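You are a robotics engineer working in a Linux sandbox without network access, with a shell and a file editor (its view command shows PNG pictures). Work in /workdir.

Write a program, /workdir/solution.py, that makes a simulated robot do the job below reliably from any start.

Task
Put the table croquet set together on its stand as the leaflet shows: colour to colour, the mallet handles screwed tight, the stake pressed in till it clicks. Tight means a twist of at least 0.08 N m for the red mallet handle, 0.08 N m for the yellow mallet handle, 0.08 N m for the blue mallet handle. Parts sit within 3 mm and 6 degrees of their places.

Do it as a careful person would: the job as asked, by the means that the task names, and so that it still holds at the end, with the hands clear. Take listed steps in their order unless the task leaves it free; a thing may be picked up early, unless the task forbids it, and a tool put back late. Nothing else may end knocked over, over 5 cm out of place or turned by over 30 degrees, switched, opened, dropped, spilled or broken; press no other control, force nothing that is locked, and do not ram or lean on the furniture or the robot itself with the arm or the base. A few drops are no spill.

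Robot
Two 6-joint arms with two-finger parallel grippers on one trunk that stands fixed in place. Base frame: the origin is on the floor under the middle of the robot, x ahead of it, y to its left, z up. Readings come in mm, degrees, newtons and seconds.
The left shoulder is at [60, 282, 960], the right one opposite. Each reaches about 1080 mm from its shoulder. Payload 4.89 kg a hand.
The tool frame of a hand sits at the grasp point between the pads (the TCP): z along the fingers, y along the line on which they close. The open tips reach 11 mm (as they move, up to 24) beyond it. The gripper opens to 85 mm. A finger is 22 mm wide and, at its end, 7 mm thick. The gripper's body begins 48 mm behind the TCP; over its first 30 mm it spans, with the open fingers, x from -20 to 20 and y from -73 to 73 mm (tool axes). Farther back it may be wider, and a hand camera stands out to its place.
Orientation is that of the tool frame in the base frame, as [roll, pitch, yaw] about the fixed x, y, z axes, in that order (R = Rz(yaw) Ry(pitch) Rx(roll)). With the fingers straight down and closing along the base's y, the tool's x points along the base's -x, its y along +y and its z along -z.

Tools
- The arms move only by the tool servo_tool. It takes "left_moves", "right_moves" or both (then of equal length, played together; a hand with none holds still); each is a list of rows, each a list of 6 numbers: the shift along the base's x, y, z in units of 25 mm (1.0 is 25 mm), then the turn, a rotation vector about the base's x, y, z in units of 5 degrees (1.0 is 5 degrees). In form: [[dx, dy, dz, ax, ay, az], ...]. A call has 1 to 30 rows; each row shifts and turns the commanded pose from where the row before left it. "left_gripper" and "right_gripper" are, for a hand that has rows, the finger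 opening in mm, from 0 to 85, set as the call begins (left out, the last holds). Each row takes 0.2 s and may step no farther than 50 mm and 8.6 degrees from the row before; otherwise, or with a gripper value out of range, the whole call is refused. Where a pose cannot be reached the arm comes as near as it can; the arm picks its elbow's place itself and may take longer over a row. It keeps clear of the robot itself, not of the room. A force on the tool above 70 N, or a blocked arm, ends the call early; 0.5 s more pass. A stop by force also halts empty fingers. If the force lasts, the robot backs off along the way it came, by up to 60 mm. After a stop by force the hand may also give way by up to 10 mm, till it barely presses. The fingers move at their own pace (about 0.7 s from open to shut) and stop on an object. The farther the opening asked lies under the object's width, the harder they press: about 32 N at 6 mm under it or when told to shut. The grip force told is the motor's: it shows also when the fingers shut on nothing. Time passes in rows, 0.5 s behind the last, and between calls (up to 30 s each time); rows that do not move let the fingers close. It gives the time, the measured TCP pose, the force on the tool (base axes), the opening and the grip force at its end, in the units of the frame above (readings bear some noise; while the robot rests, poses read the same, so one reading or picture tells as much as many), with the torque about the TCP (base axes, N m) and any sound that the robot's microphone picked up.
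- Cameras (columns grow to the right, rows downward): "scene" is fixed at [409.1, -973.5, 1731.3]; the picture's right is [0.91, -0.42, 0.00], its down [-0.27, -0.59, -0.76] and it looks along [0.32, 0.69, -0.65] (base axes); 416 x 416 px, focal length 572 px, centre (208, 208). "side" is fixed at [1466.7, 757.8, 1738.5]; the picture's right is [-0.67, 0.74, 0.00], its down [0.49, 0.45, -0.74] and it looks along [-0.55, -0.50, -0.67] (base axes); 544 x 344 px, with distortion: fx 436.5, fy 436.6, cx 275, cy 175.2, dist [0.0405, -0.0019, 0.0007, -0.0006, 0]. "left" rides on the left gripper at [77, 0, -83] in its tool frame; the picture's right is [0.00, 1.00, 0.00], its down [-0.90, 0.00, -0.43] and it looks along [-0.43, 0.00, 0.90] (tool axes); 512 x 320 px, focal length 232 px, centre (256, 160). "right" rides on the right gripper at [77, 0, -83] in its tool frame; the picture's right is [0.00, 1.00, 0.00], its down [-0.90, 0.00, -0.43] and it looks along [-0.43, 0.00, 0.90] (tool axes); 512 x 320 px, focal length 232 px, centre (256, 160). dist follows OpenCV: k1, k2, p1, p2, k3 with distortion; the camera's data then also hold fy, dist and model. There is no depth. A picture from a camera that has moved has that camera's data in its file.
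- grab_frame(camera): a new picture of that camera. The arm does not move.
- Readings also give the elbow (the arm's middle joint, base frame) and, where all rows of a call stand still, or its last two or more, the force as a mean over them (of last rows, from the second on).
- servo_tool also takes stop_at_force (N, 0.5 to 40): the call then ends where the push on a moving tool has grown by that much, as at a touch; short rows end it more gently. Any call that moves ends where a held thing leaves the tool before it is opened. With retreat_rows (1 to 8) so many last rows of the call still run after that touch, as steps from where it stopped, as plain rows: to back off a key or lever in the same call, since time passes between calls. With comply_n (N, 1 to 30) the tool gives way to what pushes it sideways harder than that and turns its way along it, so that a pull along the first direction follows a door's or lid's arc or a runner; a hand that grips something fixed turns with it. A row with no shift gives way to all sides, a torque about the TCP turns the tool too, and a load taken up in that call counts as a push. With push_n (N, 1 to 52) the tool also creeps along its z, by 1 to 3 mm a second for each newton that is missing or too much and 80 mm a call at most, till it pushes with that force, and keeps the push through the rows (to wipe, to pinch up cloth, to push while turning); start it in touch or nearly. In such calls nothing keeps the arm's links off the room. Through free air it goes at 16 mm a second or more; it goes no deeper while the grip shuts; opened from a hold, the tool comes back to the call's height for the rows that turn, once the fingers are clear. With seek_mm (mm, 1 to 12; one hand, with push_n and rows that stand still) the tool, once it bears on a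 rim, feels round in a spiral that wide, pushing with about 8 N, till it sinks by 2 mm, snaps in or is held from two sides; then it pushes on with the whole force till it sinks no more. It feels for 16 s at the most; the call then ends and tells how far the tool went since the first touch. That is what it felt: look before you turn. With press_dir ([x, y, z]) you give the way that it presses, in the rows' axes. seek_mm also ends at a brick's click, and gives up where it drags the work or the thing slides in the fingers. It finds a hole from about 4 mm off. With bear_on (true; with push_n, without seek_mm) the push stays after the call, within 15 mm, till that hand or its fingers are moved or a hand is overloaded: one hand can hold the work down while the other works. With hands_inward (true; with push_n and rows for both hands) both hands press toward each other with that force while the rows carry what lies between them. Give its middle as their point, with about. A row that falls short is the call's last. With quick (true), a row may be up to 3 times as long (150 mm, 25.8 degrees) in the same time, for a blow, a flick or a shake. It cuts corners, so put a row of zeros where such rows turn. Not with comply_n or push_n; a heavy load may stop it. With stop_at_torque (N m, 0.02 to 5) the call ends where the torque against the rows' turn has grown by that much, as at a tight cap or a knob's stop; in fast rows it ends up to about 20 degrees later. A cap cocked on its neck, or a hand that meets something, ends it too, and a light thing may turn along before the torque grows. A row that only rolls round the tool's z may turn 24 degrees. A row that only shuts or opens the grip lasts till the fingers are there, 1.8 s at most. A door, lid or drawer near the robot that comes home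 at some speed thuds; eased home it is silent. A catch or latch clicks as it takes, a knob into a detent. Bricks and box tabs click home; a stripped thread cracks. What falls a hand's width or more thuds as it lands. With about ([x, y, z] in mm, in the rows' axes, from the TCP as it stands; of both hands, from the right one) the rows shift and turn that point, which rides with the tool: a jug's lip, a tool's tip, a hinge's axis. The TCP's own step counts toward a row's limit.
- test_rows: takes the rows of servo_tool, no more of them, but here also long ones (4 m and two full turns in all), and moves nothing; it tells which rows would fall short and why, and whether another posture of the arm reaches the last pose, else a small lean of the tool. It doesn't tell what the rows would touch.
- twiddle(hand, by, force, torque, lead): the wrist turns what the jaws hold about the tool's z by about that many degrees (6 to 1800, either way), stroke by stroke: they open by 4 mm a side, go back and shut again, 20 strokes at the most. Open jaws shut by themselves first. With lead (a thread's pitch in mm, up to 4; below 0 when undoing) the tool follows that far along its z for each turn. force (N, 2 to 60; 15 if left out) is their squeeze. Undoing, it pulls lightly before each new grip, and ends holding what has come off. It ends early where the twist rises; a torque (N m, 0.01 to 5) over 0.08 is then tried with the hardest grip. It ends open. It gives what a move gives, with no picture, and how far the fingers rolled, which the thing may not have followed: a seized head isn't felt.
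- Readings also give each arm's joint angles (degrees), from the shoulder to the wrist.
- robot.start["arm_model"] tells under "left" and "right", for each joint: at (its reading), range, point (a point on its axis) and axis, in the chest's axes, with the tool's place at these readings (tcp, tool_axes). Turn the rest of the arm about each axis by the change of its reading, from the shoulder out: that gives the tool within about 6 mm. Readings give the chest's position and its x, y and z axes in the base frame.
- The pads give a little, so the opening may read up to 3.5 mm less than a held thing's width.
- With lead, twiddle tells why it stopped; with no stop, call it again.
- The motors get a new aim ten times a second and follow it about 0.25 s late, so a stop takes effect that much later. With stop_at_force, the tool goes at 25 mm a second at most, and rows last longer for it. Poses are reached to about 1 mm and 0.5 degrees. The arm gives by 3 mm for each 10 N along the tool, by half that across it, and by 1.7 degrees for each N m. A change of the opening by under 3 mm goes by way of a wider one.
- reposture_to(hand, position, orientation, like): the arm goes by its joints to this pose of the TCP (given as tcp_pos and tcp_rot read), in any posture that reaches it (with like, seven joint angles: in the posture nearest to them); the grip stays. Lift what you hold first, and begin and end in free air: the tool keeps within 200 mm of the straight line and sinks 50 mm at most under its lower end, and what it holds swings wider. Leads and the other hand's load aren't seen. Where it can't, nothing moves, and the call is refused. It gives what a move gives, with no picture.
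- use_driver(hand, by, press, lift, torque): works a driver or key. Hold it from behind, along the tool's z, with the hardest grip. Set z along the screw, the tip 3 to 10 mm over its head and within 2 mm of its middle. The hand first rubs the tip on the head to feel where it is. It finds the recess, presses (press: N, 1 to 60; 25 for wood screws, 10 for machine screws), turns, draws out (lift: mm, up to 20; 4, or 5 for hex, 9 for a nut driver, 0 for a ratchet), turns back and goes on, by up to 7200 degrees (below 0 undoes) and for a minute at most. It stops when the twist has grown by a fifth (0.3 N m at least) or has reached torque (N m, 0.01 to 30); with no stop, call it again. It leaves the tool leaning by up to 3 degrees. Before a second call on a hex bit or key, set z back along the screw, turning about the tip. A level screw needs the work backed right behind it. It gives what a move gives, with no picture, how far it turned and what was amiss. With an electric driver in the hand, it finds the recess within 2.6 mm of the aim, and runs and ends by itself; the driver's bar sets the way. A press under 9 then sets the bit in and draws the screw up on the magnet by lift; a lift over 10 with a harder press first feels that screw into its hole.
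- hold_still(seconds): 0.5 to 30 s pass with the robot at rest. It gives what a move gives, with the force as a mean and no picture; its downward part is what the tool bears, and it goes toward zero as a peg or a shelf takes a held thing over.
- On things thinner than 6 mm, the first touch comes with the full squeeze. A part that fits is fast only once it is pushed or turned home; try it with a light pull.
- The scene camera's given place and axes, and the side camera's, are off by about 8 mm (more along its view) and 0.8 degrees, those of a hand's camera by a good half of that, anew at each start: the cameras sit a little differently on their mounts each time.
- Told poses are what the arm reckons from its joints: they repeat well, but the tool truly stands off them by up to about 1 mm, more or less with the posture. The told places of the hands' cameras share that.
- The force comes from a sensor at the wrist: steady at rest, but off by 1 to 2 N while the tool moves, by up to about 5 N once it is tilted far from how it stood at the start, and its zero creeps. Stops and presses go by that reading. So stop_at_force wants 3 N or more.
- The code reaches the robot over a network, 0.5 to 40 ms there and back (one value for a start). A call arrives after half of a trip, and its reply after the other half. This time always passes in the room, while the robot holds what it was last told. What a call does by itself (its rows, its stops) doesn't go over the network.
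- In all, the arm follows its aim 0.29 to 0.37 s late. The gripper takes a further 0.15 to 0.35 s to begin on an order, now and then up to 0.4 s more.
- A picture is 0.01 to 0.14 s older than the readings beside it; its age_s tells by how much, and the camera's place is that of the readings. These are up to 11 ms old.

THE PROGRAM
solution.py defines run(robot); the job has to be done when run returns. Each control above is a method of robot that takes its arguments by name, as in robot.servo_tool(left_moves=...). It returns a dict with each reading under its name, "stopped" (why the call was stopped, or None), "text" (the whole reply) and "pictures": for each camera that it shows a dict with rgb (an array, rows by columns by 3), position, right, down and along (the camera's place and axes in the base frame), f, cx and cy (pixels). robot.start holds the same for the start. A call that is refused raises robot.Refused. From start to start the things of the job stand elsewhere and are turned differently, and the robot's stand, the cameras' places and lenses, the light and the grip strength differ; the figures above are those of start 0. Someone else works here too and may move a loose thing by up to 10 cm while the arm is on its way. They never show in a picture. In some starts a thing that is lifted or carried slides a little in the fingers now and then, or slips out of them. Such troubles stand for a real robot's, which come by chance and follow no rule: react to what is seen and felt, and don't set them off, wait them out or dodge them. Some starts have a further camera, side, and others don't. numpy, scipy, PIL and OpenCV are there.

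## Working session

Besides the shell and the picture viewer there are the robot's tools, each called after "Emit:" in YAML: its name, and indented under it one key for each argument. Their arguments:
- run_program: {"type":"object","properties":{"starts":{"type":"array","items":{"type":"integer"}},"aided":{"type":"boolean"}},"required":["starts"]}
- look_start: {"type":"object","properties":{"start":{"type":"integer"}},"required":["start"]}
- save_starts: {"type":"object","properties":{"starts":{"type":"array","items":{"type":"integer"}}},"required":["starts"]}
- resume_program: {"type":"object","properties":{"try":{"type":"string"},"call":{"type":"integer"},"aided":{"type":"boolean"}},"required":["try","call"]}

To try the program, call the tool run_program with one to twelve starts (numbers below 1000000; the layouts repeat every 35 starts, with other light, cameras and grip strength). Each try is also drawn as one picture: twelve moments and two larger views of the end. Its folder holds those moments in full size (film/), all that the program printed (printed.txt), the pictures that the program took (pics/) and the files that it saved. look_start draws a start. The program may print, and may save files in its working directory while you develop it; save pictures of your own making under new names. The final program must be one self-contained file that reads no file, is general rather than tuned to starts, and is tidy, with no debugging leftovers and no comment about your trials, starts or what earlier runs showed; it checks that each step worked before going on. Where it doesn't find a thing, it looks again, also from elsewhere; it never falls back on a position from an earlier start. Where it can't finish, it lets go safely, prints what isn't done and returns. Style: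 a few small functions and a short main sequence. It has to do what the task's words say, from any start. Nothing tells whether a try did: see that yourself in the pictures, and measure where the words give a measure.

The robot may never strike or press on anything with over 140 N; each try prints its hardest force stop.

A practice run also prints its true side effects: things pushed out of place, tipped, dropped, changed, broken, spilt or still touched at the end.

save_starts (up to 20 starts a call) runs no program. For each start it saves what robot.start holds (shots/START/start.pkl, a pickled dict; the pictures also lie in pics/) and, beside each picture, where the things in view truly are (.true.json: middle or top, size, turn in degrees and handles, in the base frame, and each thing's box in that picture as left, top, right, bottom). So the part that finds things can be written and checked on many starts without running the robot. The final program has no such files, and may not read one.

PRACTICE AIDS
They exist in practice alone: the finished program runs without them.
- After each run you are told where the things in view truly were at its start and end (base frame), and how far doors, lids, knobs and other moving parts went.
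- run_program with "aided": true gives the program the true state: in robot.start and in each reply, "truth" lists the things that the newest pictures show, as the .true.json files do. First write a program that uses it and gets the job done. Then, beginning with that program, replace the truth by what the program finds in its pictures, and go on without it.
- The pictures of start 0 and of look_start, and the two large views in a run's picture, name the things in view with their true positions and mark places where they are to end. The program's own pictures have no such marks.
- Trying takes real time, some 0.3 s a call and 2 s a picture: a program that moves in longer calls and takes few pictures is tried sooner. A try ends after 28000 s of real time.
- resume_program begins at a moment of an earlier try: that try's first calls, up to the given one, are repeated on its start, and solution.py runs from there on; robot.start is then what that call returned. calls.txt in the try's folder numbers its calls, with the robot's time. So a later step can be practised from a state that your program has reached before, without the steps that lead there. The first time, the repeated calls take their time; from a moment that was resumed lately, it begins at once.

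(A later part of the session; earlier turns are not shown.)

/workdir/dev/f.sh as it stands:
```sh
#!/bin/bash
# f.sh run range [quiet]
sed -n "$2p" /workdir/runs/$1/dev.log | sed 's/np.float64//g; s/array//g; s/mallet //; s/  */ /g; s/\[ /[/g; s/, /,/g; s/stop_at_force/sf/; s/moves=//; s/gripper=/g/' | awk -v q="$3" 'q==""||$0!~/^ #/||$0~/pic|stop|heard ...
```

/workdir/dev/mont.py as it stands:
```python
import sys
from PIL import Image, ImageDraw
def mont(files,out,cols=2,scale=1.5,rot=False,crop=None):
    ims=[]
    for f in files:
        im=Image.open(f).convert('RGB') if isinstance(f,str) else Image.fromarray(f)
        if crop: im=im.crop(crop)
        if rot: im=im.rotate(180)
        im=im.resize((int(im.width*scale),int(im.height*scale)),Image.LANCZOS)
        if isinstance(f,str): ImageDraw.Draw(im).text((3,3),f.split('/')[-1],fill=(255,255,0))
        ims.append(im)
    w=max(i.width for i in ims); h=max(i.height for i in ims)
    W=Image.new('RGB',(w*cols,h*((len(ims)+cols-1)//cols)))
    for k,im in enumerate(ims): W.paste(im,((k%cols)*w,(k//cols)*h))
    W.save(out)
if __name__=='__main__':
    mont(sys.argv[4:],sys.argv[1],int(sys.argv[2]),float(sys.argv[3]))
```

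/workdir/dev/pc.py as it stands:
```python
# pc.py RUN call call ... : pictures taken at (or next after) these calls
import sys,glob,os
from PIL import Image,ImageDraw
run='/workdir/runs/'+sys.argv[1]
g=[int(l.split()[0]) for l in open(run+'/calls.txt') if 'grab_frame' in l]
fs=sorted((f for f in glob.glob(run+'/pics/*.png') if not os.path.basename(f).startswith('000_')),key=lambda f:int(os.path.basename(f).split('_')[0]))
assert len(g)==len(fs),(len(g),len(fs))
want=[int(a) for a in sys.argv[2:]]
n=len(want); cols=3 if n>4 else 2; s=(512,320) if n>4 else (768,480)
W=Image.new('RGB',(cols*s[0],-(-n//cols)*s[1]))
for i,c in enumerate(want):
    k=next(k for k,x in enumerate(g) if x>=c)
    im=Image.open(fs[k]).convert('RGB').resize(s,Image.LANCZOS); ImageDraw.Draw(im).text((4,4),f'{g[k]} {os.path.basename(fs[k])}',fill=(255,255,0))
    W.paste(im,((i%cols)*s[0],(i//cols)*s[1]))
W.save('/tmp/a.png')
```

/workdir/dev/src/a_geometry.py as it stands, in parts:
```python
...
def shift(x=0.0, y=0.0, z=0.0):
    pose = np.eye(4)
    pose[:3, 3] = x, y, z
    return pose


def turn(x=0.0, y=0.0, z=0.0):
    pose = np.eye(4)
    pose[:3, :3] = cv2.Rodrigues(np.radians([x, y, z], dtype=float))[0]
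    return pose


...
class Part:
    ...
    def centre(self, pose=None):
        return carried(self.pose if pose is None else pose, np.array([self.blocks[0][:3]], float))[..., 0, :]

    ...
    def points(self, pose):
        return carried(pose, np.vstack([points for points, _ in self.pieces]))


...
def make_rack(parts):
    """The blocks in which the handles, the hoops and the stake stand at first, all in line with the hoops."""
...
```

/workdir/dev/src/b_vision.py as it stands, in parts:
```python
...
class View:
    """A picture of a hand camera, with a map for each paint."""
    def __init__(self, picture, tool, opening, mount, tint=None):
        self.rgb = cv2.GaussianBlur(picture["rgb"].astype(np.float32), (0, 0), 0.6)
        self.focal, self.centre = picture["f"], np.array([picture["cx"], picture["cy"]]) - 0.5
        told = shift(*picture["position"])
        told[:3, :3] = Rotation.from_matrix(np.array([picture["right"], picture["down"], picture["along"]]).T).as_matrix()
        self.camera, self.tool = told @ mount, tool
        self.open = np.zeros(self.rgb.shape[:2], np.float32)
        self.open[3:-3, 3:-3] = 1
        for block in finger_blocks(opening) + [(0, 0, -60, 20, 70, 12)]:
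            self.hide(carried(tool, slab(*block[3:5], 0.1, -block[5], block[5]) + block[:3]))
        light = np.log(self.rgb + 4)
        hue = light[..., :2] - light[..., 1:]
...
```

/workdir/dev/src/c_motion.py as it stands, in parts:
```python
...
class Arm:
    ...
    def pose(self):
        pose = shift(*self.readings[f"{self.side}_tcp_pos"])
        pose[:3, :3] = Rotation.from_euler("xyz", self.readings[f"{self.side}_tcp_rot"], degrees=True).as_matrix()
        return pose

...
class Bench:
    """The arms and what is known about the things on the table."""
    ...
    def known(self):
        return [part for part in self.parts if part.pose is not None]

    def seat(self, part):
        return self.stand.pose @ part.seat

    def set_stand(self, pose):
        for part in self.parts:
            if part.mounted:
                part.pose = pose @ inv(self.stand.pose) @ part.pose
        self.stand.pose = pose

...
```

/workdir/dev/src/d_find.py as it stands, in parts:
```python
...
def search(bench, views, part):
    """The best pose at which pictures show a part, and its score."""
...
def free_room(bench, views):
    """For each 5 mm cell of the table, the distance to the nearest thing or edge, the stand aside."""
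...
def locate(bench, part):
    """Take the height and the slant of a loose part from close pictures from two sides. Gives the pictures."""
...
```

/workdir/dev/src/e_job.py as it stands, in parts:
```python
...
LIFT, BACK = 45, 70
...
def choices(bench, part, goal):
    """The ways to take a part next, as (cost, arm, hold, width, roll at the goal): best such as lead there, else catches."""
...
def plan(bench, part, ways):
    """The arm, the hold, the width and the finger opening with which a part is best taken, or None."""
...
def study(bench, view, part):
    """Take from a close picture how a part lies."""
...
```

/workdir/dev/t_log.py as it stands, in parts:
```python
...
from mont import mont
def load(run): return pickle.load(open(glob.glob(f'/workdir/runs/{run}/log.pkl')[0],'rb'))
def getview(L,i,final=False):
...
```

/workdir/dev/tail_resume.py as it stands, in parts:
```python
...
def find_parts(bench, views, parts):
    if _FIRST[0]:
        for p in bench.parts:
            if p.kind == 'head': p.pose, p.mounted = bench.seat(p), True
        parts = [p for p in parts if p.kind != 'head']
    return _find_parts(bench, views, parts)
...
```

```bash
cd /workdir/dev; cat > pure.py <<'E'
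from t_log import *
import json,os
from PIL import Image
CAM=shift(77,0,-83); CAM[:3,:3]=Rotation.from_matrix(np.array([[0,1,0],[-0.9026,0,-0.4305],[-0.4305,0,0.9026]]).T).as_matrix()
class Run:
    def __init__(s,name):
        s.dir='/workdir/runs/'+name
        s.g=[int(l.split()[0]) for l in open(s.dir+'/calls.txt') if 'grab_frame' in l]
        s.fs=sorted((f for f in glob.glob(s.dir+'/pics/*.png') if not os.path.basename(f).startswith('000_')),key=lambda f:int(os.path.basename(f).split('_')[0]))
        s.mount={'left':np.eye(4),'right':np.eye(4)}; s.tint={'left':None,'right':None}
    def side(s,k): return s.fs[k].split('_')[-1][:-4]
    def nth(s,k,opening=0):
        f=s.fs[k]; p=json.load(open(f[:-3]+'json')); p['rgb']=np.array(Image.open(f).convert('RGB'))
        c=shift(*p['position']); c[:3,:3]=Rotation.from_matrix(np.array([p['right'],p['down'],p['along']]).T).as_matrix()
        v=View(p,c@inv(CAM),opening,s.mount[s.side(k)],s.tint[s.side(k)]); s.tint[s.side(k)]=v.tint; return v
    def at(s,call,opening=0): return s.nth(s.g.index(call),opening)
    def calibrate(s):
        class R: start=dict(left_tcp_pos=[660,460,1090],left_tcp_rot=[180,0,180],right_tcp_pos=[660,-460,1090],right_tcp_rot=[180,0,180],left_opening=0,right_opening=0,left_force=[0,0,0],right_force=[0,0,0])
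        b=Bench(R); views=[s.nth(k) for k in range(6)]
        b.set_stand(max((search(b,[v],b.stand) for v in views),key=lambda f:f[1])[0])
        near=iter(range(6,10)); b.look=lambda *a:s.nth(next(near))
        for arm,far in zip(b.arms,(views[:3],views[3:])): calibrate(b,arm,far); s.mount[arm.side]=arm.mount
        b.rack_views=views; del b.look
        return b
def tell(pose): return f"p {pose[:3,3]} x {pose[:3,0].round(2).tolist()} z {pose[:3,2].round(2).tolist()}"
def mount_all(b,stand,but):
    b.set_stand(stand)
    for p in b.parts:
        p.mounted=p.done=p.name not in but; p.pose=b.seat(p)@shift(z=-9*(p.kind=='handle')) if p.mounted else None
E
cat > w1.py <<'E'
from pure import *
r=Run('044_start333'); b=r.calibrate(); print(b.stand.pose[:3,3])
mount_all(b,b.stand.pose,['hoop 3']); h=[p for p in b.parts if p.name=='hoop 3'][0]
for sc,(c1,c2,c3) in (((326,328,330,333,335,337),(339,341,343)),(None,(349,351,353)),(None,(372,374,376)),(None,(395,397,399))):
    if sc: find_parts(b,[r.at(c) for c in sc],[h]); print('scan',tell(inv(b.stand.pose)@h.pose))
    it=iter((c1,c2)); b.look=lambda *a:r.at(next(it)); locate(b,h); print('loc ',tell(inv(b.stand.pose)@h.pose), h.points(h.pose)[:,2].min())
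    ch=plan(b,h,choices(b,h,b.seat(h))); print(ch and (ch[0].side,tell(ch[1])))
    v=r.at(c3,11); study(b,v,h); print('study',tell(inv(b.stand.pose)@h.pose)); print('  used',tell(inv(h.pose)@v.tool@shift(z=BACK)))
E
time python3 w1.py
```

```text
[748.3 127.5 740. ]
scan p [-1.3 -2.3 23. ] x [0.53, 0.85, -0.0] z [0.85, -0.53, 0.0]
loc  p [-1.2 -2.3 23.3] x [0.53, 0.85, -0.0] z [0.85, -0.53, -0.02] 760.5754700842158
('left', 'p [20.9 24.5 38. ] x [0.0, -0.0, 1.0] z [0.0, -1.0, -0.0]')
study p [-1.2 -1.8 23.2] x [0.53, 0.85, -0.0] z [0.85, -0.53, -0.02]
  used p [19.8 24.7 38. ] x [0.0, -0.0, 1.0] z [0.0, -1.0, -0.0]
loc  p [-1.2 -2.5 24.6] x [0.52, 0.85, -0.03] z [0.85, -0.52, -0.04] 760.3039478702248
('left', 'p [20.3 24.5 38. ] x [0.0, -0.0, 1.0] z [0.03, -1.0, -0.0]')
study p [-1.1 -1.6 24.5] x [0.52, 0.85, -0.03] z [0.85, -0.52, -0.04]
  used p [21.2 24.2 52.8] x [0.02, -0.26, 0.97] z [0.03, -0.97, -0.26]
loc  p [-1.  -1.2 23.2] x [0.53, 0.85, -0.0] z [0.85, -0.53, -0.02] 760.4928200315029
('left', 'p [20.9 24.5 38. ] x [0.0, -0.0, 1.0] z [0.0, -1.0, -0.0]')
study p [-1.2 -0.6 23.2] x [0.53, 0.85, -0.0] z [0.85, -0.53, -0.02]
  used p [20.7 24.1 52. ] x [0.0, -0.26, 0.97] z [0.0, -0.97, -0.26]
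loc  p [-0.7 -0.2 23.3] x [0.52, 0.85, -0.01] z [0.85, -0.52, -0.02] 760.3348975708202
('left', 'p [20.7 24.5 30. ] x [0.0, -0.0, 1.0] z [0.01, -1.0, -0.0]')
study p [-0.4  0.2 23.3] x [0.52, 0.85, -0.01] z [0.85, -0.52, -0.02]
  used p [20.4 24.6 29.5] x [0.0, 0.0, 1.0] z [0.01, -1.0, 0.0]
real	0m18.740s
user	0m17.781s
sys	0m0.715s
```

```bash
cd /workdir/dev; ls ../runs | cut -d_ -f1 | uniq -c | tail -12; cat tail_log.py; cat tail_job.py; cat tail_rdrop2.py; grep -c "push_n" ../runs/04[1-3]*/dev.log
```

```text
      4 033
      4 034
     12 035
      4 036
      2 037
     12 038
     12 039
     12 040
      1 041
      1 042
     12 043
     12 044
# ---- DEV logging
import pickle as _pk, time as _time, traceback as _tb
np.set_printoptions(suppress=True, precision=1, linewidth=220)
_LOG = dict(views=[], notes=[]); _F = open('dev.log', 'w', buffering=1); _T0 = _time.time()
def note(*a): print(*a, file=_F)
class Spy:
    def __init__(s, robot): s.robot, s.start, s.Refused, s.n, s.truth = robot, robot.start, robot.Refused, 0, robot.start.get('truth')
    def __getattr__(s, name):
        def call(**kw):
            s.n += 1
            try: r = getattr(s.robot, name)(**kw)
            except s.robot.Refused as e: note('   REFUSED', name, e); raise
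            h = kw.get('hand') or kw.get('camera') or ('left' if 'left_moves' in kw else 'right')
            if name == 'grab_frame':
                s.truth = r.get('truth'); note(f'   #{s.n} pic {len(_LOG["views"])} {h}')
            else:
                opt = {k: (len(v) if 'moves' in k else round(v, 2) if isinstance(v, float) else v) for k, v in kw.items() if k != 'hand'}
                extra = [l[:200] for l in r['text'].split('\n') if l and not l.startswith(('t:', 'left_', 'right_', 'chest', 'left joints', 'right joints'))]
                note(f'   #{s.n} t{r["t"]:.0f}', '' if name == 'servo_tool' else name, *[f'{k}={v}'.replace('left_', 'L').replace('right_', 'R') for k, v in opt.items()], '->', r[h + '_tcp_pos'], [round(x) for x in r[h + '_tcp_rot']], 'F', r[h + '_force'], 'o', r[h + '_opening'], *extra)
            return r
        return call
_view = Arm.view
def _logged_view(self):
    v = _view(self)
    pic = self.readings['pictures'][self.side]
    v.index = len(_LOG['views'])
    _LOG['views'].append(dict(pic={k: pic[k] for k in ('rgb', 'position', 'right', 'down', 'along', 'f', 'cx', 'cy')}, tool=self.pose, opening=self.opening, mount=self.mount, tint=self.tint, side=self.side,
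                              truth=self.robot.truth, load=self.load and (self.load[0].name, self.load[1]), poses={p.name: p.pose for p in [_B[0].stand, *_B[0].parts]}))
    return v
Arm.view = _logged_view
_B = []
_init = Bench.__init__
def _bench_init(self, robot): _init(self, robot); _B.append(self)
Bench.__init__ = _bench_init
def logged(main):
    def run(robot):
        try: main(Spy(robot))
        except _Abort: pass
        except Exception: note(_tb.format_exc()); print(_tb.format_exc()[-600:])
        finally:
            note('real time', round(_time.time() - _T0), 'cpu', round(_time.process_time()))
            _LOG['mounts'] = {a.side: a.mount for a in _B[0].arms}
            _pk.dump(_LOG, open('log.pkl', 'wb'))
    return run
def _tname(part): return {'ball': part.name.replace('ball', 'croquet ball'), 'hoop': 'wire hoop', 'stake': 'striped stake', 'stand': 'croquet stand'}.get(part.kind, part.name)
def _err(part, pose=None):
    pose = part.pose if pose is None else pose
    if pose is None: return 'NONE'
    T = _B[0].left.robot.truth; c = part.centre(pose) + (0, 0, 8 * (part.kind == 'stand')); C = [t for t in T or [] if t['name'] == _tname(part)]
    tilt = round(float(angle(pose[:3, 2], UP)), 1)
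    if not C: return f'at {c} tilt {tilt}'
    t = min(C, key=lambda t: norm(c - t['centre'])); yaw = (np.degrees(np.arctan2(pose[1, 0], pose[0, 0])) - t['yaw'] + 90) % 180 - 90
    return f'at {c.round()} err {c - t["centre"]}' + (f' tilt {tilt}/{t["tilt"]}' if part.kind not in ('ball', 'stand') else '') + (f' dyaw {yaw:.1f}' if part.kind in ('head', 'hoop', 'stand') else '')
_scores = []
_likeliest = likeliest
def likeliest(views, part, poses, *m):
    r = _likeliest(views, part, poses, *m); _scores.append(round(float(r[1]), 2)); return r
def _wrap(name, after):
    f = globals()[name]
    def g(*a, **k):
        n = len(_scores); t = _time.process_time()
        try: r = f(*a, **k)
        except Trouble as e: note(name, 'TROUBLE', e, _scores[n:][-8:]); raise
        s = after(r, _scores[n:], *a)
        if s: note(name, s, f'[{_time.process_time() - t:.1f}s]' if _time.process_time() - t > 2 else '')
        return r
    globals()[name] = g
_wrap('see', lambda r, s, b, v, p: f'{p.name} {s} {_err(p)}')
_wrap('see_load', lambda r, s, a, v: f'{s} {_err(a.load[0])} hold {a.load[1][:3, 3]}')
_wrap('search', lambda r, s, b, v, p: f'{p.name} {s} ' + ('' if r[0] is None else str(p.centre(r[0]).round()) + ' tilt %.0f' % angle(r[0][:3, 2], UP)))
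_wrap('calibrate', lambda r, s, b, a, f: f'{a.side} {a.mount[:3, 3]} {step(np.eye(4), a.mount)[1].round(2).tolist()}')
_wrap('plan', lambda r, s, b, p, g: f'{p.name} {r[0].side} hold {r[1][:3, 3]} z {r[1][:3, 2].round(2).tolist()} w {r[2]} o {r[3]}' if r else f'{p.name} NO PLAN of {len(g)}')
_wrap('leg_tip', lambda r, s, v, p: f'{r}')
_wrap('hold_out', lambda r, s, b, g, w: f'{g.side} {g.pose[:3, 3]} z {g.pose[:3, 2].round(2).tolist()}')
_wrap('study', lambda r, s, b, v, p: (b.holder() or fallen(b, p)) and f'{p.name} {_err(p)}')
_wrap('locate', lambda r, s, b, p: f'{p.name} {_err(p)}')
_wrap('grasp', lambda r, s, b, p, g: f'{p.name} tare {r[2]:.1f} o {r[0].opening}')
_wrap('put_down', lambda r, s, b, a: f'{a.side}')
_wrap('best_slide', lambda r, s, b, p: f'{len(r) and step(b.stand.pose, r[-1])}')
_wrap('in_seat', lambda r, s, b, v, p: (r[1] > 0.2 or p.mounted) and f'{p.name} {s} {(inv(b.seat(p)) @ r[0])[:3, 3]} lean {np.degrees((inv(b.seat(p)) @ r[0])[1, 2]):.1f} {_err(p, r[0])}')
class _Abort(Exception): pass
_fails = []
_MAXFAIL = 9
def _count(name):
    f = globals()[name]
    def g(bench, part):
        note('=====', name, getattr(part, 'name', ''), 'real', round(_time.time() - _T0))
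        try: f(bench, part)
        except Trouble as e:
            note('FAILED', e); _fails.append(e)
            if len(_fails) >= _MAXFAIL: print('ABORT', e); raise _Abort()
            raise
    globals()[name] = g
_count('install'); _count('survey'); _count('recover')
run = logged(run)
_wrap('sound', lambda r, s, b, a: f'hold {a.load[1][:3, 3]}')
_wrap('hole_up', lambda r, s, b, p: f'{p.name} {r}')
_wrap('tip_over', lambda r, s, b, p: f'{p.name}')
_follow = Arm.follow
_PENDING = None
def _drop_follow(self, poses, opening=None, **options):
    global _PENDING
    if _PENDING is None:
        rng = np.random.default_rng(int(abs(self.robot.start['left_tcp_pos'][0]) * 10) + _SEED)
        _PENDING = {n: int(rng.integers(3, 30)) for n in _DROP}; note('DROPS', _PENDING)
    if self.load and self.load[0].name in _PENDING:
        name = self.load[0].name
        if _PENDING[name] < len(poses) or 'stop_at_force' in options:
            k = _PENDING.pop(name) * ('stop_at_force' not in options)
            if k: _follow(self, poses[:k], opening, **options)
            note('INJECT drop', name, self.pose[:3, 3]); self.load = None
            _follow(self, poses[k:k + 3 * ('stop_at_force' not in options)] if 'stop_at_force' not in options else [self.pose], self.opening + 8); self.rows([np.zeros(6)] * 5); self.rows([np.r_[0, 0, 1, 0, 0, 0]] * 2); self.grip(0)
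            raise Trouble('it slipped out of the fingers')
        _PENDING[name] -= len(poses)
    return _follow(self, poses, opening, **options)
Arm.follow = _drop_follow
_next_part = next_part
def next_part(bench):
    heads = {p.name.split()[0]: p.done for p in bench.parts if p.kind == 'head'}
    return next((p for p in bench.parts if p.name in _NAMES and not p.done and p.failures < PATIENCE and (p.kind != 'handle' or heads[p.name.split()[0]])), None)
def _noscrew(bench, part): confirm(bench, part)
FINISH['handle'] = _noscrew
def inspect(bench): pass
PATIENCE = 4
_MAXFAIL = 40
_SEED = 1
_NAMES = [p.name for p in make_parts()]
_DROP = ['hoop 2', 'hoop 4', 'stake']
PATIENCE = 5
../runs/041_start314/dev.log:14
../runs/042_start314/dev.log:6
../runs/043_start400/dev.log:8
../runs/043_start402/dev.log:2
../runs/043_start404/dev.log:0
../runs/043_start406/dev.log:12
../runs/043_start408/dev.log:2
../runs/043_start410/dev.log:0
../runs/043_start412/dev.log:0
../runs/043_start414/dev.log:0
../runs/043_start416/dev.log:4
../runs/043_start418/dev.log:4
../runs/043_start419/dev.log:2
../runs/043_start421/dev.log:0
```

```bash
cd /workdir/runs; for f in 03[3-8]*/dev.log 04[1-3]*/dev.log; do python3 - "$f" <<'E'
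import sys,re
L=open(sys.argv[1]).read().split('\n')
for i,l in enumerate(L):
    if 'push_n' in l and 'gripper' in l:
        pl=next(x for x in L[i::-1] if x.startswith('plan') and 'hold' in x); st=next(x for x in L[i::-1] if x.startswith('study'))
        o=re.search(r' o ([\d.]+)',l)[1]; rot=re.search(r'\] (\[.*?\]) F',l)[1]; z=re.search(r'-> \[.*?, ([\d.]+)\]',l)[1]
        out=[]
        for x in L[i+1:]:
            if x.startswith('FAILED'): out.append(x[7:25]); break
            if x.startswith('=====') or x.startswith('plan') and 'grasp' not in out: out.append('retry' if x.startswith('plan') else 'END'); break
            if x.startswith(('grasp','hold_out')): out.append(x.split()[0])
            if out.count('grasp')==2: break
        print(sys.argv[1][:12],re.sub(' +',' ',pl[pl.index('hold')+5:pl.index(' w ')]),'rot',rot,'z',z,'o',o,out)
E
done
```

```text
033_start237 [-21. 23.7 28.3] z [-0.0, -0.97, -0.26] rot [-180, 8, -89] z 764.5 o 3.3 ['grasp', 'hold_out', 'grasp']
033_start239 [24. 13.2 25.6] z [-0.22, -0.94, -0.26] rot [-177, 2, -109] z 765.2 o 3.1 ['grasp', 'hold_out', 'grasp']
034_start236 [21. 24.5 22. ] z [-0.0, -1.0, 0.0] rot [180, 0, -167] z 763.8 o 2.8 ['grasp', 'hold_out', 'grasp']
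034_start237 [-21. 24.5 22. ] z [-0.0, -1.0, 0.0] rot [180, 0, 112] z 763.6 o 3.3 ['grasp', 'hold_out', 'grasp']
034_start237 [21. 24.5 22. ] z [-0.0, -1.0, -0.0] rot [-180, 0, 176] z 763.5 o 2.9 ['grasp', 'hold_out', 'grasp']
034_start241 [21. 13.5 18.4] z [-0.0, -0.97, 0.26] rot [-174, -3, 113] z 772.9 o 3.2 ['grasp', 'hold_out', 'hold_out', 'grasp']
034_start242 [-26.5 23.9 22. ] z [0.22, -0.97, 0.0] rot [179, 0, -111] z 772.2 o 2.9 ['grasp', 'hold_out', 'grasp']
034_start242 [21. 24.5 22. ] z [-0.0, -1.0, -0.0] rot [-180, 0, 86] z 786.2 o 1.1 ['retry']
034_start242 [21. 24.5 8. ] z [-0.0, -1.0, -0.0] rot [-179, 0, 86] z 786.1 o 3.2 ['grasp', 'hold_out', 'hold_out', 'grasp']
034_start242 [21. 24.5 38. ] z [-0.0, -1.0, -0.0] rot [-179, 0, 86] z 786.0 o 2.9 ['grasp', 'hold_out', 'hold_out', 'grasp']
035_start242 [21. 23.7 28.3] z [-0.0, -0.97, -0.26] rot [-174, 7, -128] z 773.6 o 2.9 ['grasp', 'hold_out', 'grasp']
036_start237 [-21. 24.5 30. ] z [-0.0, -1.0, -0.0] rot [-180, 0, 179] z 783.3 o 3.3 ['grasp', 'it slipped out of ']
036_start237 [-21. 24.5 38. ] z [-0.0, -1.0, -0.0] rot [-180, 0, 179] z 783.2 o 3.3 ['grasp', 'it slipped out of ']
036_start237 [21. 24.5 22. ] z [-0.0, -1.0, -0.0] rot [-180, 0, 180] z 763.4 o 1.5 ['retry']
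036_start237 [-21. 24.5 22. ] z [-0.0, -1.0, -0.0] rot [179, 0, -176] z 763.5 o 3.3 ['grasp', 'it slipped out of ']
036_start237 [-21. 24.5 22. ] z [-0.0, -1.0, -0.0] rot [-180, 0, -176] z 763.5 o 3.3 ['grasp', 'hold_out', 'hold_out', 'hold_out', 'hold_out', 'hold_out', 'grasp']
038_start248 [26.3 23.1 14.3] z [-0.22, -0.94, -0.26] rot [-168, -4, -110] z 773.1 o 3.3 ['grasp', 'hold_out', 'grasp']
038_start253 [21. 24.5 22. ] z [-0.0, -1.0, 0.0] rot [-180, 0, -176] z 764.0 o 2.9 ['grasp', 'hold_out', 'grasp']
038_start253 [21. 24.5 38. ] z [-0.0, -1.0, 0.0] rot [-179, 1, -106] z 764.0 o 2.9 ['grasp', 'hold_out', 'grasp']
041_start314 [21. 24.5 22. ] z [-0.0, -1.0, -0.0] rot [-170, 0, 165] z 773.9 o 0.0 ['retry']
041_start314 [-15.5 23.9 22. ] z [-0.22, -0.97, -0.0] rot [177, 0, 165] z 767.5 o 1.6 ['grasp', 'the fingers did no']
041_start314 [25.8 20.7 50.2] z [-0.19, -0.84, -0.5] rot [177, 30, 160] z 776.2 o 0.0 ['retry']
041_start314 [-15.5 23.9 38. ] z [-0.22, -0.97, -0.0] rot [177, 0, 151] z 766.7 o 1.9 ['retry']
041_start314 [-15.5 23.9 38. ] z [-0.22, -0.97, -0.0] rot [177, 0, 151] z 766.9 o 1.9 ['grasp', 'the fingers did no']
041_start314 [26.5 23.9 38. ] z [-0.22, -0.97, -0.0] rot [177, 0, 151] z 773.0 o 1.9 ['grasp', 'the fingers did no']
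041_start314 [-21. 24.5 8. ] z [-0.0, -1.0, -0.0] rot [-171, 0, 151] z 765.5 o 2.4 ['grasp', 'the fingers did no']
042_start314 [-16.5 24.1 22. ] z [-0.18, -0.98, -0.0] rot [180, 0, 164] z 764.1 o 2.9 ['grasp', 'it slipped out of ']
042_start314 [-16.5 24.1 22. ] z [-0.18, -0.98, -0.0] rot [180, 0, 164] z 767.0 o 1.6 ['retry']
042_start314 [24.9 20.9 58.3] z [-0.16, -0.85, -0.5] rot [-180, 29, 160] z 773.9 o 3.2 ['grasp', 'END']
043_start400 [23.2 18.9 22. ] z [-0.12, -0.99, 0.0] rot [180, -3, 131] z 772.0 o 3.2 ['grasp', 'it slipped out of ']
043_start400 [23.5 18.8 22. ] z [-0.13, -0.99, 0.0] rot [179, -4, 131] z 772.2 o 2.9 ['grasp', 'it slipped out of ']
043_start400 [23.4 18.9 22. ] z [-0.13, -0.99, 0.0] rot [179, -4, 130] z 772.5 o 3.2 ['grasp', 'hold_out', 'grasp']
043_start400 [-21.3 24.5 30. ] z [0.01, -1.0, -0.0] rot [180, -1, 145] z 772.6 o 3.2 ['grasp', 'hold_out', 'grasp']
043_start402 [21.2 24.5 22. ] z [-0.01, -1.0, -0.0] rot [-180, 0, 177] z 763.9 o 3.2 ['grasp', 'hold_out', 'grasp']
043_start406 [-21.2 24.5 38. ] z [0.01, -1.0, 0.0] rot [-180, 0, 32] z 783.4 o 2.8 ['grasp', 'it slipped out of ']
043_start406 [-21.3 24.5 38. ] z [0.01, -1.0, 0.0] rot [180, 0, 32] z 783.1 o 2.8 ['grasp', 'it slipped out of ']
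043_start406 [-21.1 24.5 38. ] z [0.0, -1.0, 0.0] rot [-180, 0, 32] z 783.1 o 3.2 ['grasp', 'it slipped out of ']
043_start406 [-21.1 24.5 38. ] z [0.0, -1.0, 0.0] rot [180, 0, 32] z 783.4 o 2.8 ['grasp', 'it slipped out of ']
043_start406 [-21.1 24.5 38. ] z [0.0, -1.0, 0.0] rot [180, 0, 32] z 783.3 o 2.8 ['grasp', 'it slipped out of ']
043_start406 [-21.1 24.5 38. ] z [0.0, -1.0, 0.0] rot [180, 0, 31] z 783.1 o 3.2 ['grasp', 'hold_out', 'grasp']
043_start408 [-31.4 22.2 22. ] z [0.43, -0.91, -0.0] rot [180, 3, -56] z 784.4 o 3.3 ['grasp', 'hold_out', 'grasp']
043_start416 [13. 23.2 46. ] z [0.33, -0.95, 0.0] rot [-180, 0, 173] z 771.4 o 3.2 ['grasp', 'hold_out', 'grasp']
043_start416 [23.9 18.1 34.9] z [-0.16, -0.95, -0.26] rot [180, -3, 138] z 772.0 o 3.2 ['grasp', 'hold_out', 'grasp']
043_start418 [-14.3 23.6 22. ] z [-0.27, -0.96, -0.0] rot [-180, 0, -107] z 772.2 o 3.3 ['grasp', 'hold_out', 'grasp']
043_start418 [-21.1 24.5 22. ] z [0.0, -1.0, -0.0] rot [180, 0, 82] z 764.2 o 2.9 ['grasp', 'hold_out', 'grasp']
043_start419 [21.4 18.3 17.1] z [-0.02, -0.97, 0.26] rot [-180, -4, 129] z 772.3 o 3.2 ['grasp', 'hold_out', 'grasp']Traceback (most recent call last):
  File "<stdin>", line 5, in <module>
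StopIteration
```

```bash
cd /workdir/dev; n=$(grep -n "push_n" ../runs/043_start406/dev.log | head -1 | cut -d: -f1); W=200 ./f.sh 043_start406 $((n-10)),$((n+8)); for n in $(grep -n "push_n" ../runs/043_start406/dev.log | grep gripper | cut -d: -f1 | tail -2); do W=200 ./f.sh 043_start406 $((n-3)),$((n+6)); done; for n in $(grep -n "push_n" ../runs/043_start418/dev.log | grep gripper | cut -d: -f1 | tail -1); do W=200 ./f.sh 043_start418 $((n-3)),$((n+6)); done; cat tail_nip.py
```

```text
 #235 pic 57 right
see hoop 2 [0.97] at [794. -10. 763.] err [-0.2 -1.2 0.6] tilt 90.0/90 dyaw 0.3 
locate hoop 2 at [794. -10. 762.] err [0.1 -0.8 -0. ] tilt 90.5/90 dyaw 0.2 
plan hoop 2 left hold [-21.2 24.5 38. ] z [0.01,-1.0,0.0] w 3 o 11 
 #236 t516 R27 -> [660.4,-460.5,1089.1] [-180,0,180] F [-0.4,-0.4,0.3] o 0.0
 #237 t522 L25 Lg11.0 -> [779.7,4.9,856.9] [180,0,32] F [0.2,1.2,-0.4] o 10.8
 #238 pic 58 left
study hoop 2 at [793. -9. 762.] err [-0.6 0.1 0. ] tilt 90.4/90 dyaw 0.3 
 #239 t523 L4 -> [778.2,6.5,827.2] [180,0,32] F [0.1,-0.2,0.4] o 10.8
 #240 t526 L5 sf=6 -> [778.5,6.7,783.6] [-180,-1,32] F [-0.4,1.0,1.0] o 10.8 stopped in row 5 (left hand): the force on the tool changed by as much as was asked; the commanded pose now lies on the row
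 #241 t527 L3 push_n=12 -> [778.6,6.5,783.4] [-180,-1,32] F [-3.0,2.4,12.9] o 11.2
 #242 t530 L8 push_n=12 Lg2.0 -> [778.8,6.2,783.4] [-180,0,32] F [-2.5,2.5,11.6] o 2.8
grasp hoop 2 tare -0.4 o 2.8 [2.3s]
 #243 t531 L5 -> [778.5,7.2,787.9] [-180,0,32] F [0.6,0.8,-0.2] o 2.0 stopped in row 4 (left hand): the held thing left the tool; the commanded pose is now the measured one
FAILED it slipped out of the fingers
===== recover hoop 2 real 845
===== survey real 845
 #244 t537 L24 -> [684.0,112.3,1091.7] [-180,0,180] F [0.1,-0.1,-0.2] o 2.0
 #245 pic 59 left

 #491 t1150 L4 -> [778.7,7.1,827.0] [180,0,31] F [0.4,-0.2,0.2] o 10.8
 #492 t1153 L5 sf=6 -> [779.1,6.8,783.5] [180,0,32] F [-0.9,0.4,0.6] o 10.8 stopped in row 5 (left hand): the force on the tool changed by as much as was asked; the commanded pose now lies on the row'
 #493 t1154 L3 push_n=12 -> [779.1,6.7,783.4] [180,0,32] F [-3.4,2.5,14.7] o 11.2
 #494 t1157 L8 push_n=12 Lg2.0 -> [779.4,6.8,783.3] [180,0,32] F [-3.3,2.1,11.6] o 2.8
grasp hoop 1 tare -0.2 o 2.8 
 #495 t1158 L5 -> [779.2,7.2,793.3] [180,0,32] F [1.0,0.0,-0.5] o 2.0 stopped in row 4 (left hand): the held thing left the tool; the commanded pose is now the measured one
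FAILED it slipped out of the fingers
===== recover hoop 1 real 1771
===== survey real 1771
 #496 t1164 L24 -> [667.5,112.2,1089.6] [-180,0,180] F [0.1,0.0,-1.1] o 2.0

 #542 t1298 L4 -> [778.8,6.5,827.3] [180,0,32] F [0.1,0.0,0.0] o 10.8
 #543 t1300 L5 sf=6 -> [778.4,7.4,783.6] [-180,-1,31] F [-0.3,-0.1,1.2] o 10.8 stopped in row 5 (left hand): the force on the tool changed by as much as was asked; the commanded pose now lies on the r
 #544 t1302 L3 push_n=12 -> [778.5,7.3,783.5] [-180,-1,31] F [-2.9,2.2,13.2] o 11.2
 #545 t1304 L8 push_n=12 Lg2.0 -> [778.9,6.9,783.1] [180,0,31] F [-2.5,-0.5,11.3] o 3.2
grasp hoop 1 tare -0.0 o 3.2 [2.9s]
 #546 t1306 L5 -> [778.6,7.4,805.5] [180,-1,31] F [0.4,0.1,-1.0] o 2.8
 #547 t1307 L4 -> [778.7,7.4,827.9] [180,-1,31] F [-0.4,0.1,-0.9] o 2.8
plan hoop 1 right hold [0. 0. 64.5] z [0.0,0.0,-1.0] w 3 o 21 
 #548 t1311 L9 -> [790.1,-93.4,931.9] [147,29,42] F [-0.9,-1.8,-4.4] o 2.8
 #549 pic 169 left

 #346 t731 R4 -> [841.1,-622.2,807.4] [-180,0,82] F [-0.6,0.3,0.7] o 10.8
 #347 t733 R5 sf=6 -> [841.1,-622.3,764.5] [180,0,82] F [-0.7,-0.2,1.5] o 10.8 stopped in row 4 (right hand): the force on the tool changed by as much as was asked; the commanded pose now lies on the 
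 #348 t735 R3 push_n=12 -> [841.3,-622.4,764.4] [180,0,82] F [-2.4,0.4,11.7] o 11.2
 #349 t737 R8 push_n=12 Rg2.0 -> [840.9,-622.3,764.2] [180,0,82] F [-3.5,0.8,11.9] o 2.9
grasp hoop 4 tare -0.7 o 2.9 
 #350 t739 R5 -> [841.0,-622.4,786.0] [180,0,82] F [-0.3,-0.4,0.0] o 2.9
 #351 t740 R4 -> [840.9,-622.4,809.6] [180,0,82] F [-0.1,-0.5,0.2] o 2.9
plan hoop 4 left hold [0. 0. 64.5] z [0.0,0.0,-1.0] w 3 o 21 
 #352 t748 R30 -> [796.2,-87.0,897.4] [168,-23,124] F [-1.1,0.0,0.7] o 2.9
 #353 t750 R5 -> [789.3,-16.0,893.7] [163,-24,131] F [-0.9,-0.1,1.0] o 2.9

def _nip(robot):
    bench = Bench(robot); survey(bench, bench.parts)
    part = next(p for p in bench.parts if p.kind == 'hoop')
    take(bench, part); put_down(bench, bench.holder())
    old = [p for p in bench.parts if p.kind == 'hoop']
    survey(bench, [part])
    part = next(p for p in old if p.pose is not None and not upright(p.pose))
    Z = np.zeros(6); res = {}
    V = {'12/2': (12, 2, None, None), '12/2/3': (12, 2, 3, None), '12/1': (12, 1, None, None), '12/0': (12, 0, None, None), '4/2': (4, 2, None, None), '4/0': (4, 0, None, None),
         '25/0': (25, 0, None, None), '12/2+0': (12, 2, None, 0), '12/1/3': (12, 1, 3, None), '25/1/3': (25, 1, 3, None)}
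    for arm in bench.arms:
        bench.park(bench.other(arm))
        locate(bench, part)
        for rep in range(3):
            for name, (press, shut, ease, after) in V.items():
                ways = [(c, arm, h, w, 0) for h, w, c in part.catches if abs(h[1, 3]) > 24 and abs(h[2, 3] - 22) < 1]
                for k in range(3):
                    _, hold, _, _ = plan(bench, part, ways)
                    bench.travel(arm, part.pose @ hold @ shift(z=-BACK), 11)
                    v = arm.view(); see(bench, v, part)
                    if max(map(norm, step(arm.pose @ shift(z=BACK), part.pose @ hold))) < 12: break
                tool = part.pose @ hold
                arm.line(tool @ shift(z=-15)); arm.line(tool @ shift(z=7), stop_at_force=6)
                arm.rows([Z] * 3, push_n=press); arm.rows([Z] * 8, shut, push_n=press)
                if ease: arm.rows([Z] * 5, push_n=ease)
                o = [arm.opening]; base = arm.pose
                r = arm.line(shift(z=28) @ base, pace=10); o.append(arm.opening)
                if after is not None: arm.grip(after); o.append(arm.opening)
                if arm.opening > 2.5:
                    up = arm.pose
                    arm.rows([[0, 0, 1, 0, 0, 0], [1, 0, 0, 0, 0, 1.2], [1, 0, 0, 1.2, 0, 0], [0, 0, 0, 1.2, 0, 0], [-1, 0, 0, -1.2, 0, 0], [-1, 0, 0, -1.2, 0, 0], [0, 0, -1, 0, 0, -1.2], Z, Z]); o.append(arm.opening)
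                    arm.line(shift(z=2) @ base)
                arm.grip(11); arm.line(arm.pose @ shift(z=-BACK))
                res.setdefault((arm.side, name), []).append(int(o[-1] > 2.5)); note('NIP', arm.side, name, o)
    for k, v in res.items(): print(k, v)
run = logged(_nip)
```

```bash
cd /workdir/dev; grep grab_frame ../runs/044_start325/calls.txt | awk '{printf "%s:%d ",$1,$2}' | cut -c400-1500; echo; python3 pc.py 044_start325 $(grep grab_frame ../runs/044_start325/calls.txt | awk '$2>700&&$2<1010{print $1}' | awk 'NR%3==1' | head -12)
```

```text
 237:745 239:759 246:771 254:782 259:792 262:797 264:799 271:810 277:818 280:824 288:839 290:842 292:845 294:848 296:851 298:854 300:867 302:872 304:878 306:883 308:889 310:894 313:904 315:907 317:910 319:915 321:918 323:921 325:935 327:939 329:945 331:950 333:956 335:961 338:972 340:975 342:978 344:982 346:986 348:989 350:1002 352:1007 354:1013 356:1018 358:1024 360:1029 363:1040 365:1043 367:1046 369:1050 371:1053 373:1056 375:1069 377:1074 379:1080 381:1085 383:1091 385:1096 388:1107 390:1110 392:1113 394:1117 396:1120 398:1123 400:1135 402:1140 404:1146 406:1150 408:1156 410:1161 413:1172 415:1175 417:1178 419:1183 421:1186 423:1189 425:1202 427:1207 429:1213 431:1218 433:1224 435:1229 438:1240 440:1243 442:1246 444:1250 446:1253 448:1256 450:1269 452:1274 454:1280 456:1285 458:1291 460:1295 463:1306 465:1309 467:1312 469:1317 471:1320 473:1323 475:1336 477:1341 479:1347 481:1352 483:1358 485:1363 488:1374 490:1377 492:1380 494:1384 496:1387 498:1390 500:1403 502:1408 504:1414 506:1419 508:1425 510:1430 513:1441 515:1444 517:1447 519:1451 521:1454 523:1457 525:1470 527:1475 529:14
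```

View /tmp/a.png

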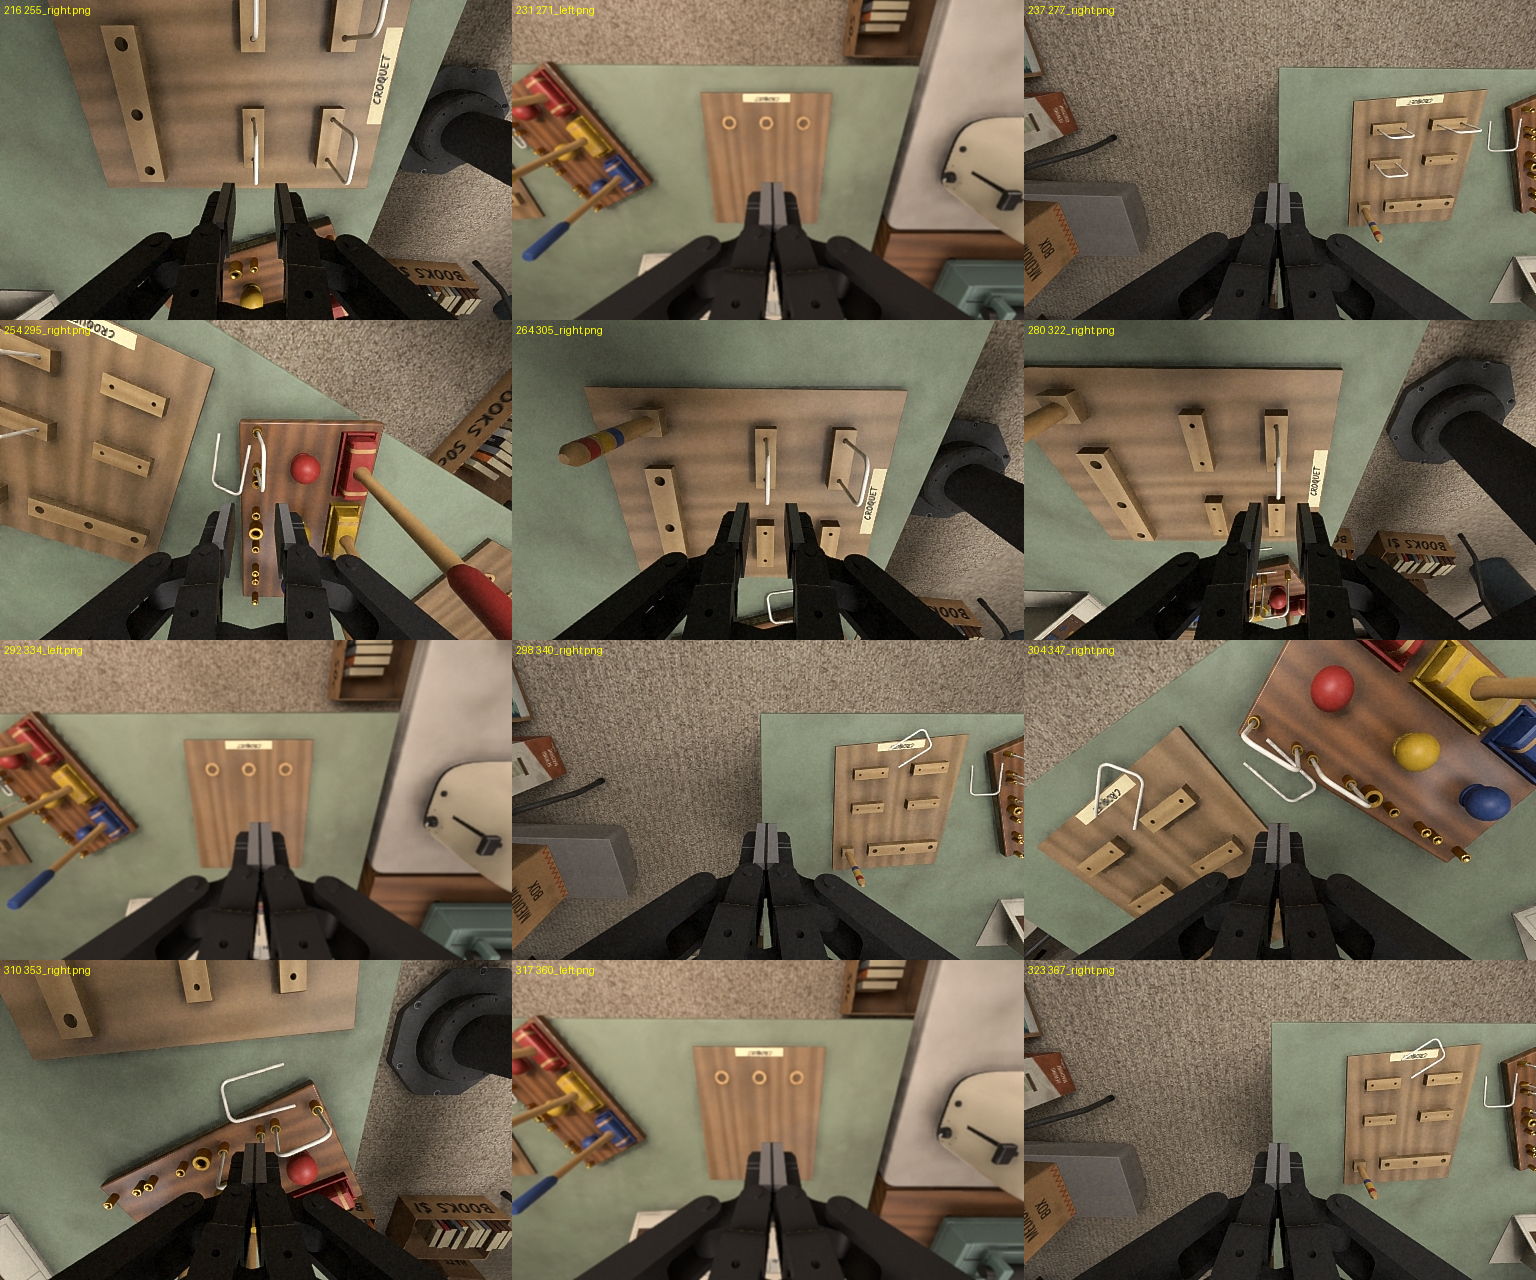

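```bash
cd /workdir/dev; cat > w2.py <<'E'
from pure import *
import pickle
r=Run('044_start325'); b=r.calibrate()
mount_all(b,shift(779,97,740)@turn(z=28),['hoop 1','hoop 2','hoop 3','hoop 4','stake']); P={p.name:p for p in b.parts}
g=r.g; i=g.index(237); vs=[r.at(c) for c in g[i-5:i+1]]
b.origin=np.array([917,-206,849.]); miss=find_parts(b,vs,[p for p in b.parts if not p.mounted]); print([p.name for p in miss],[(p.name,p.centre().round()) for p in b.known() if not p.mounted])
b.rack=make_rack(b.known())
mount_all(b,b.stand.pose,['hoop 3','hoop 4','stake']); h=P['hoop 3']
vs=[r.at(c) for c in (288,290,292,294,296,298)]
miss=find_parts(b,vs,[p for p in b.parts if not p.mounted]); print([p.name for p in miss],[(p.name,p.centre().round()) for p in b.known() if not p.mounted])
b.room=free_room(b,vs)
for c1,c2 in ((300,302),(304,306),(308,310)):
    it=iter((c1,c2)); b.look=lambda *a:r.at(next(it)); locate(b,h); print('loc ',tell(inv(b.stand.pose)@h.pose), h.points(h.pose)[:,2].min())
    ch=plan(b,h,choices(b,h,b.seat(h))); print(' level',ch and (ch[0].side,tell(ch[1])))
    for roll in (0,-15,15,-30,30):
        ways=[(c,a,shift(21*np.sign(ho[0,3]))@turn(z=roll)@shift(-21*np.sign(ho[0,3]))@ho,w,0) for a in b.arms for ho,w,c in h.catches]
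        ch=plan(b,h,ways); print(' roll',roll,ch and (ch[0].side,tell(ch[1]),(h.pose@ch[1])[:3,2].round(2).tolist()))
pickle.dump((b.stand.pose,{p.name:(p.pose,p.mounted) for p in b.parts},b.rack.blocks,b.rack.pose,b.room),open('/tmp/s325.pkl','wb'))
E
time python3 w2.py
```

```text
['hoop 4'] [('hoop 1', array([ 722., -141.,  782.])), ('hoop 2', array([ 808., -243.,  782.])), ('hoop 3', array([ 733., -250.,  782.])), ('stake', array([ 923., -268.,  803.]))]
[] [('hoop 3', array([751., -22., 752.])), ('hoop 4', array([ 688., -182.,  750.])), ('stake', array([ 923., -268.,  803.]))]
loc  p [-113.9  -85.5   12.1] x [0.16, 0.87, 0.47] z [0.98, -0.18, -0.0] 740.5653550338674
 level None
 roll 0 ('right', 'p [21.  23.7 44.3] x [0.0, 0.26, -0.97] z [-0.0, -0.97, -0.26]', [-0.38, 0.36, -0.85])
 roll -15 None
 roll 15 ('right', 'p [14.9 22.9 36.3] x [-0.07, 0.25, -0.97] z [0.25, -0.93, -0.26]', [-0.45, 0.55, -0.71])
 roll -30 None
 roll 30 ('right', 'p [ 9.2 20.5 44.3] x [-0.13, 0.22, -0.97] z [0.48, -0.84, -0.26]', [-0.49, 0.7, -0.51])
loc  p [-114.   -85.6   12.1] x [0.17, 0.87, 0.47] z [0.98, -0.19, -0.0] 740.668747427043
 level None
 roll 0 ('right', 'p [21.  23.7 44.3] x [0.0, 0.26, -0.97] z [-0.0, -0.97, -0.26]', [-0.38, 0.36, -0.85])
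 roll -15 None
 roll 15 ('right', 'p [14.9 22.9 36.3] x [-0.07, 0.25, -0.97] z [0.25, -0.93, -0.26]', [-0.44, 0.55, -0.71])
 roll -30 None
 roll 30 ('right', 'p [ 9.2 20.5 44.3] x [-0.13, 0.22, -0.97] z [0.48, -0.84, -0.26]', [-0.49, 0.71, -0.51])
loc  p [-113.9  -85.5   11.7] x [0.16, 0.87, 0.47] z [0.98, -0.19, -0.0] 740.3457004624335
 level None
 roll 0 ('right', 'p [21.  23.7 44.3] x [0.0, 0.26, -0.97] z [-0.0, -0.97, -0.26]', [-0.38, 0.36, -0.85])
 roll -15 None
 roll 15 ('right', 'p [14.9 22.9 36.3] x [-0.07, 0.25, -0.97] z [0.25, -0.93, -0.26]', [-0.44, 0.55, -0.71])
 roll -30 None
 roll 30 ('right', 'p [ 9.2 20.5 44.3] x [-0.13, 0.22, -0.97] z [0.48, -0.84, -0.26]', [-0.49, 0.7, -0.51])
real	0m39.376s
user	0m38.889s
sys	0m0.771s
```

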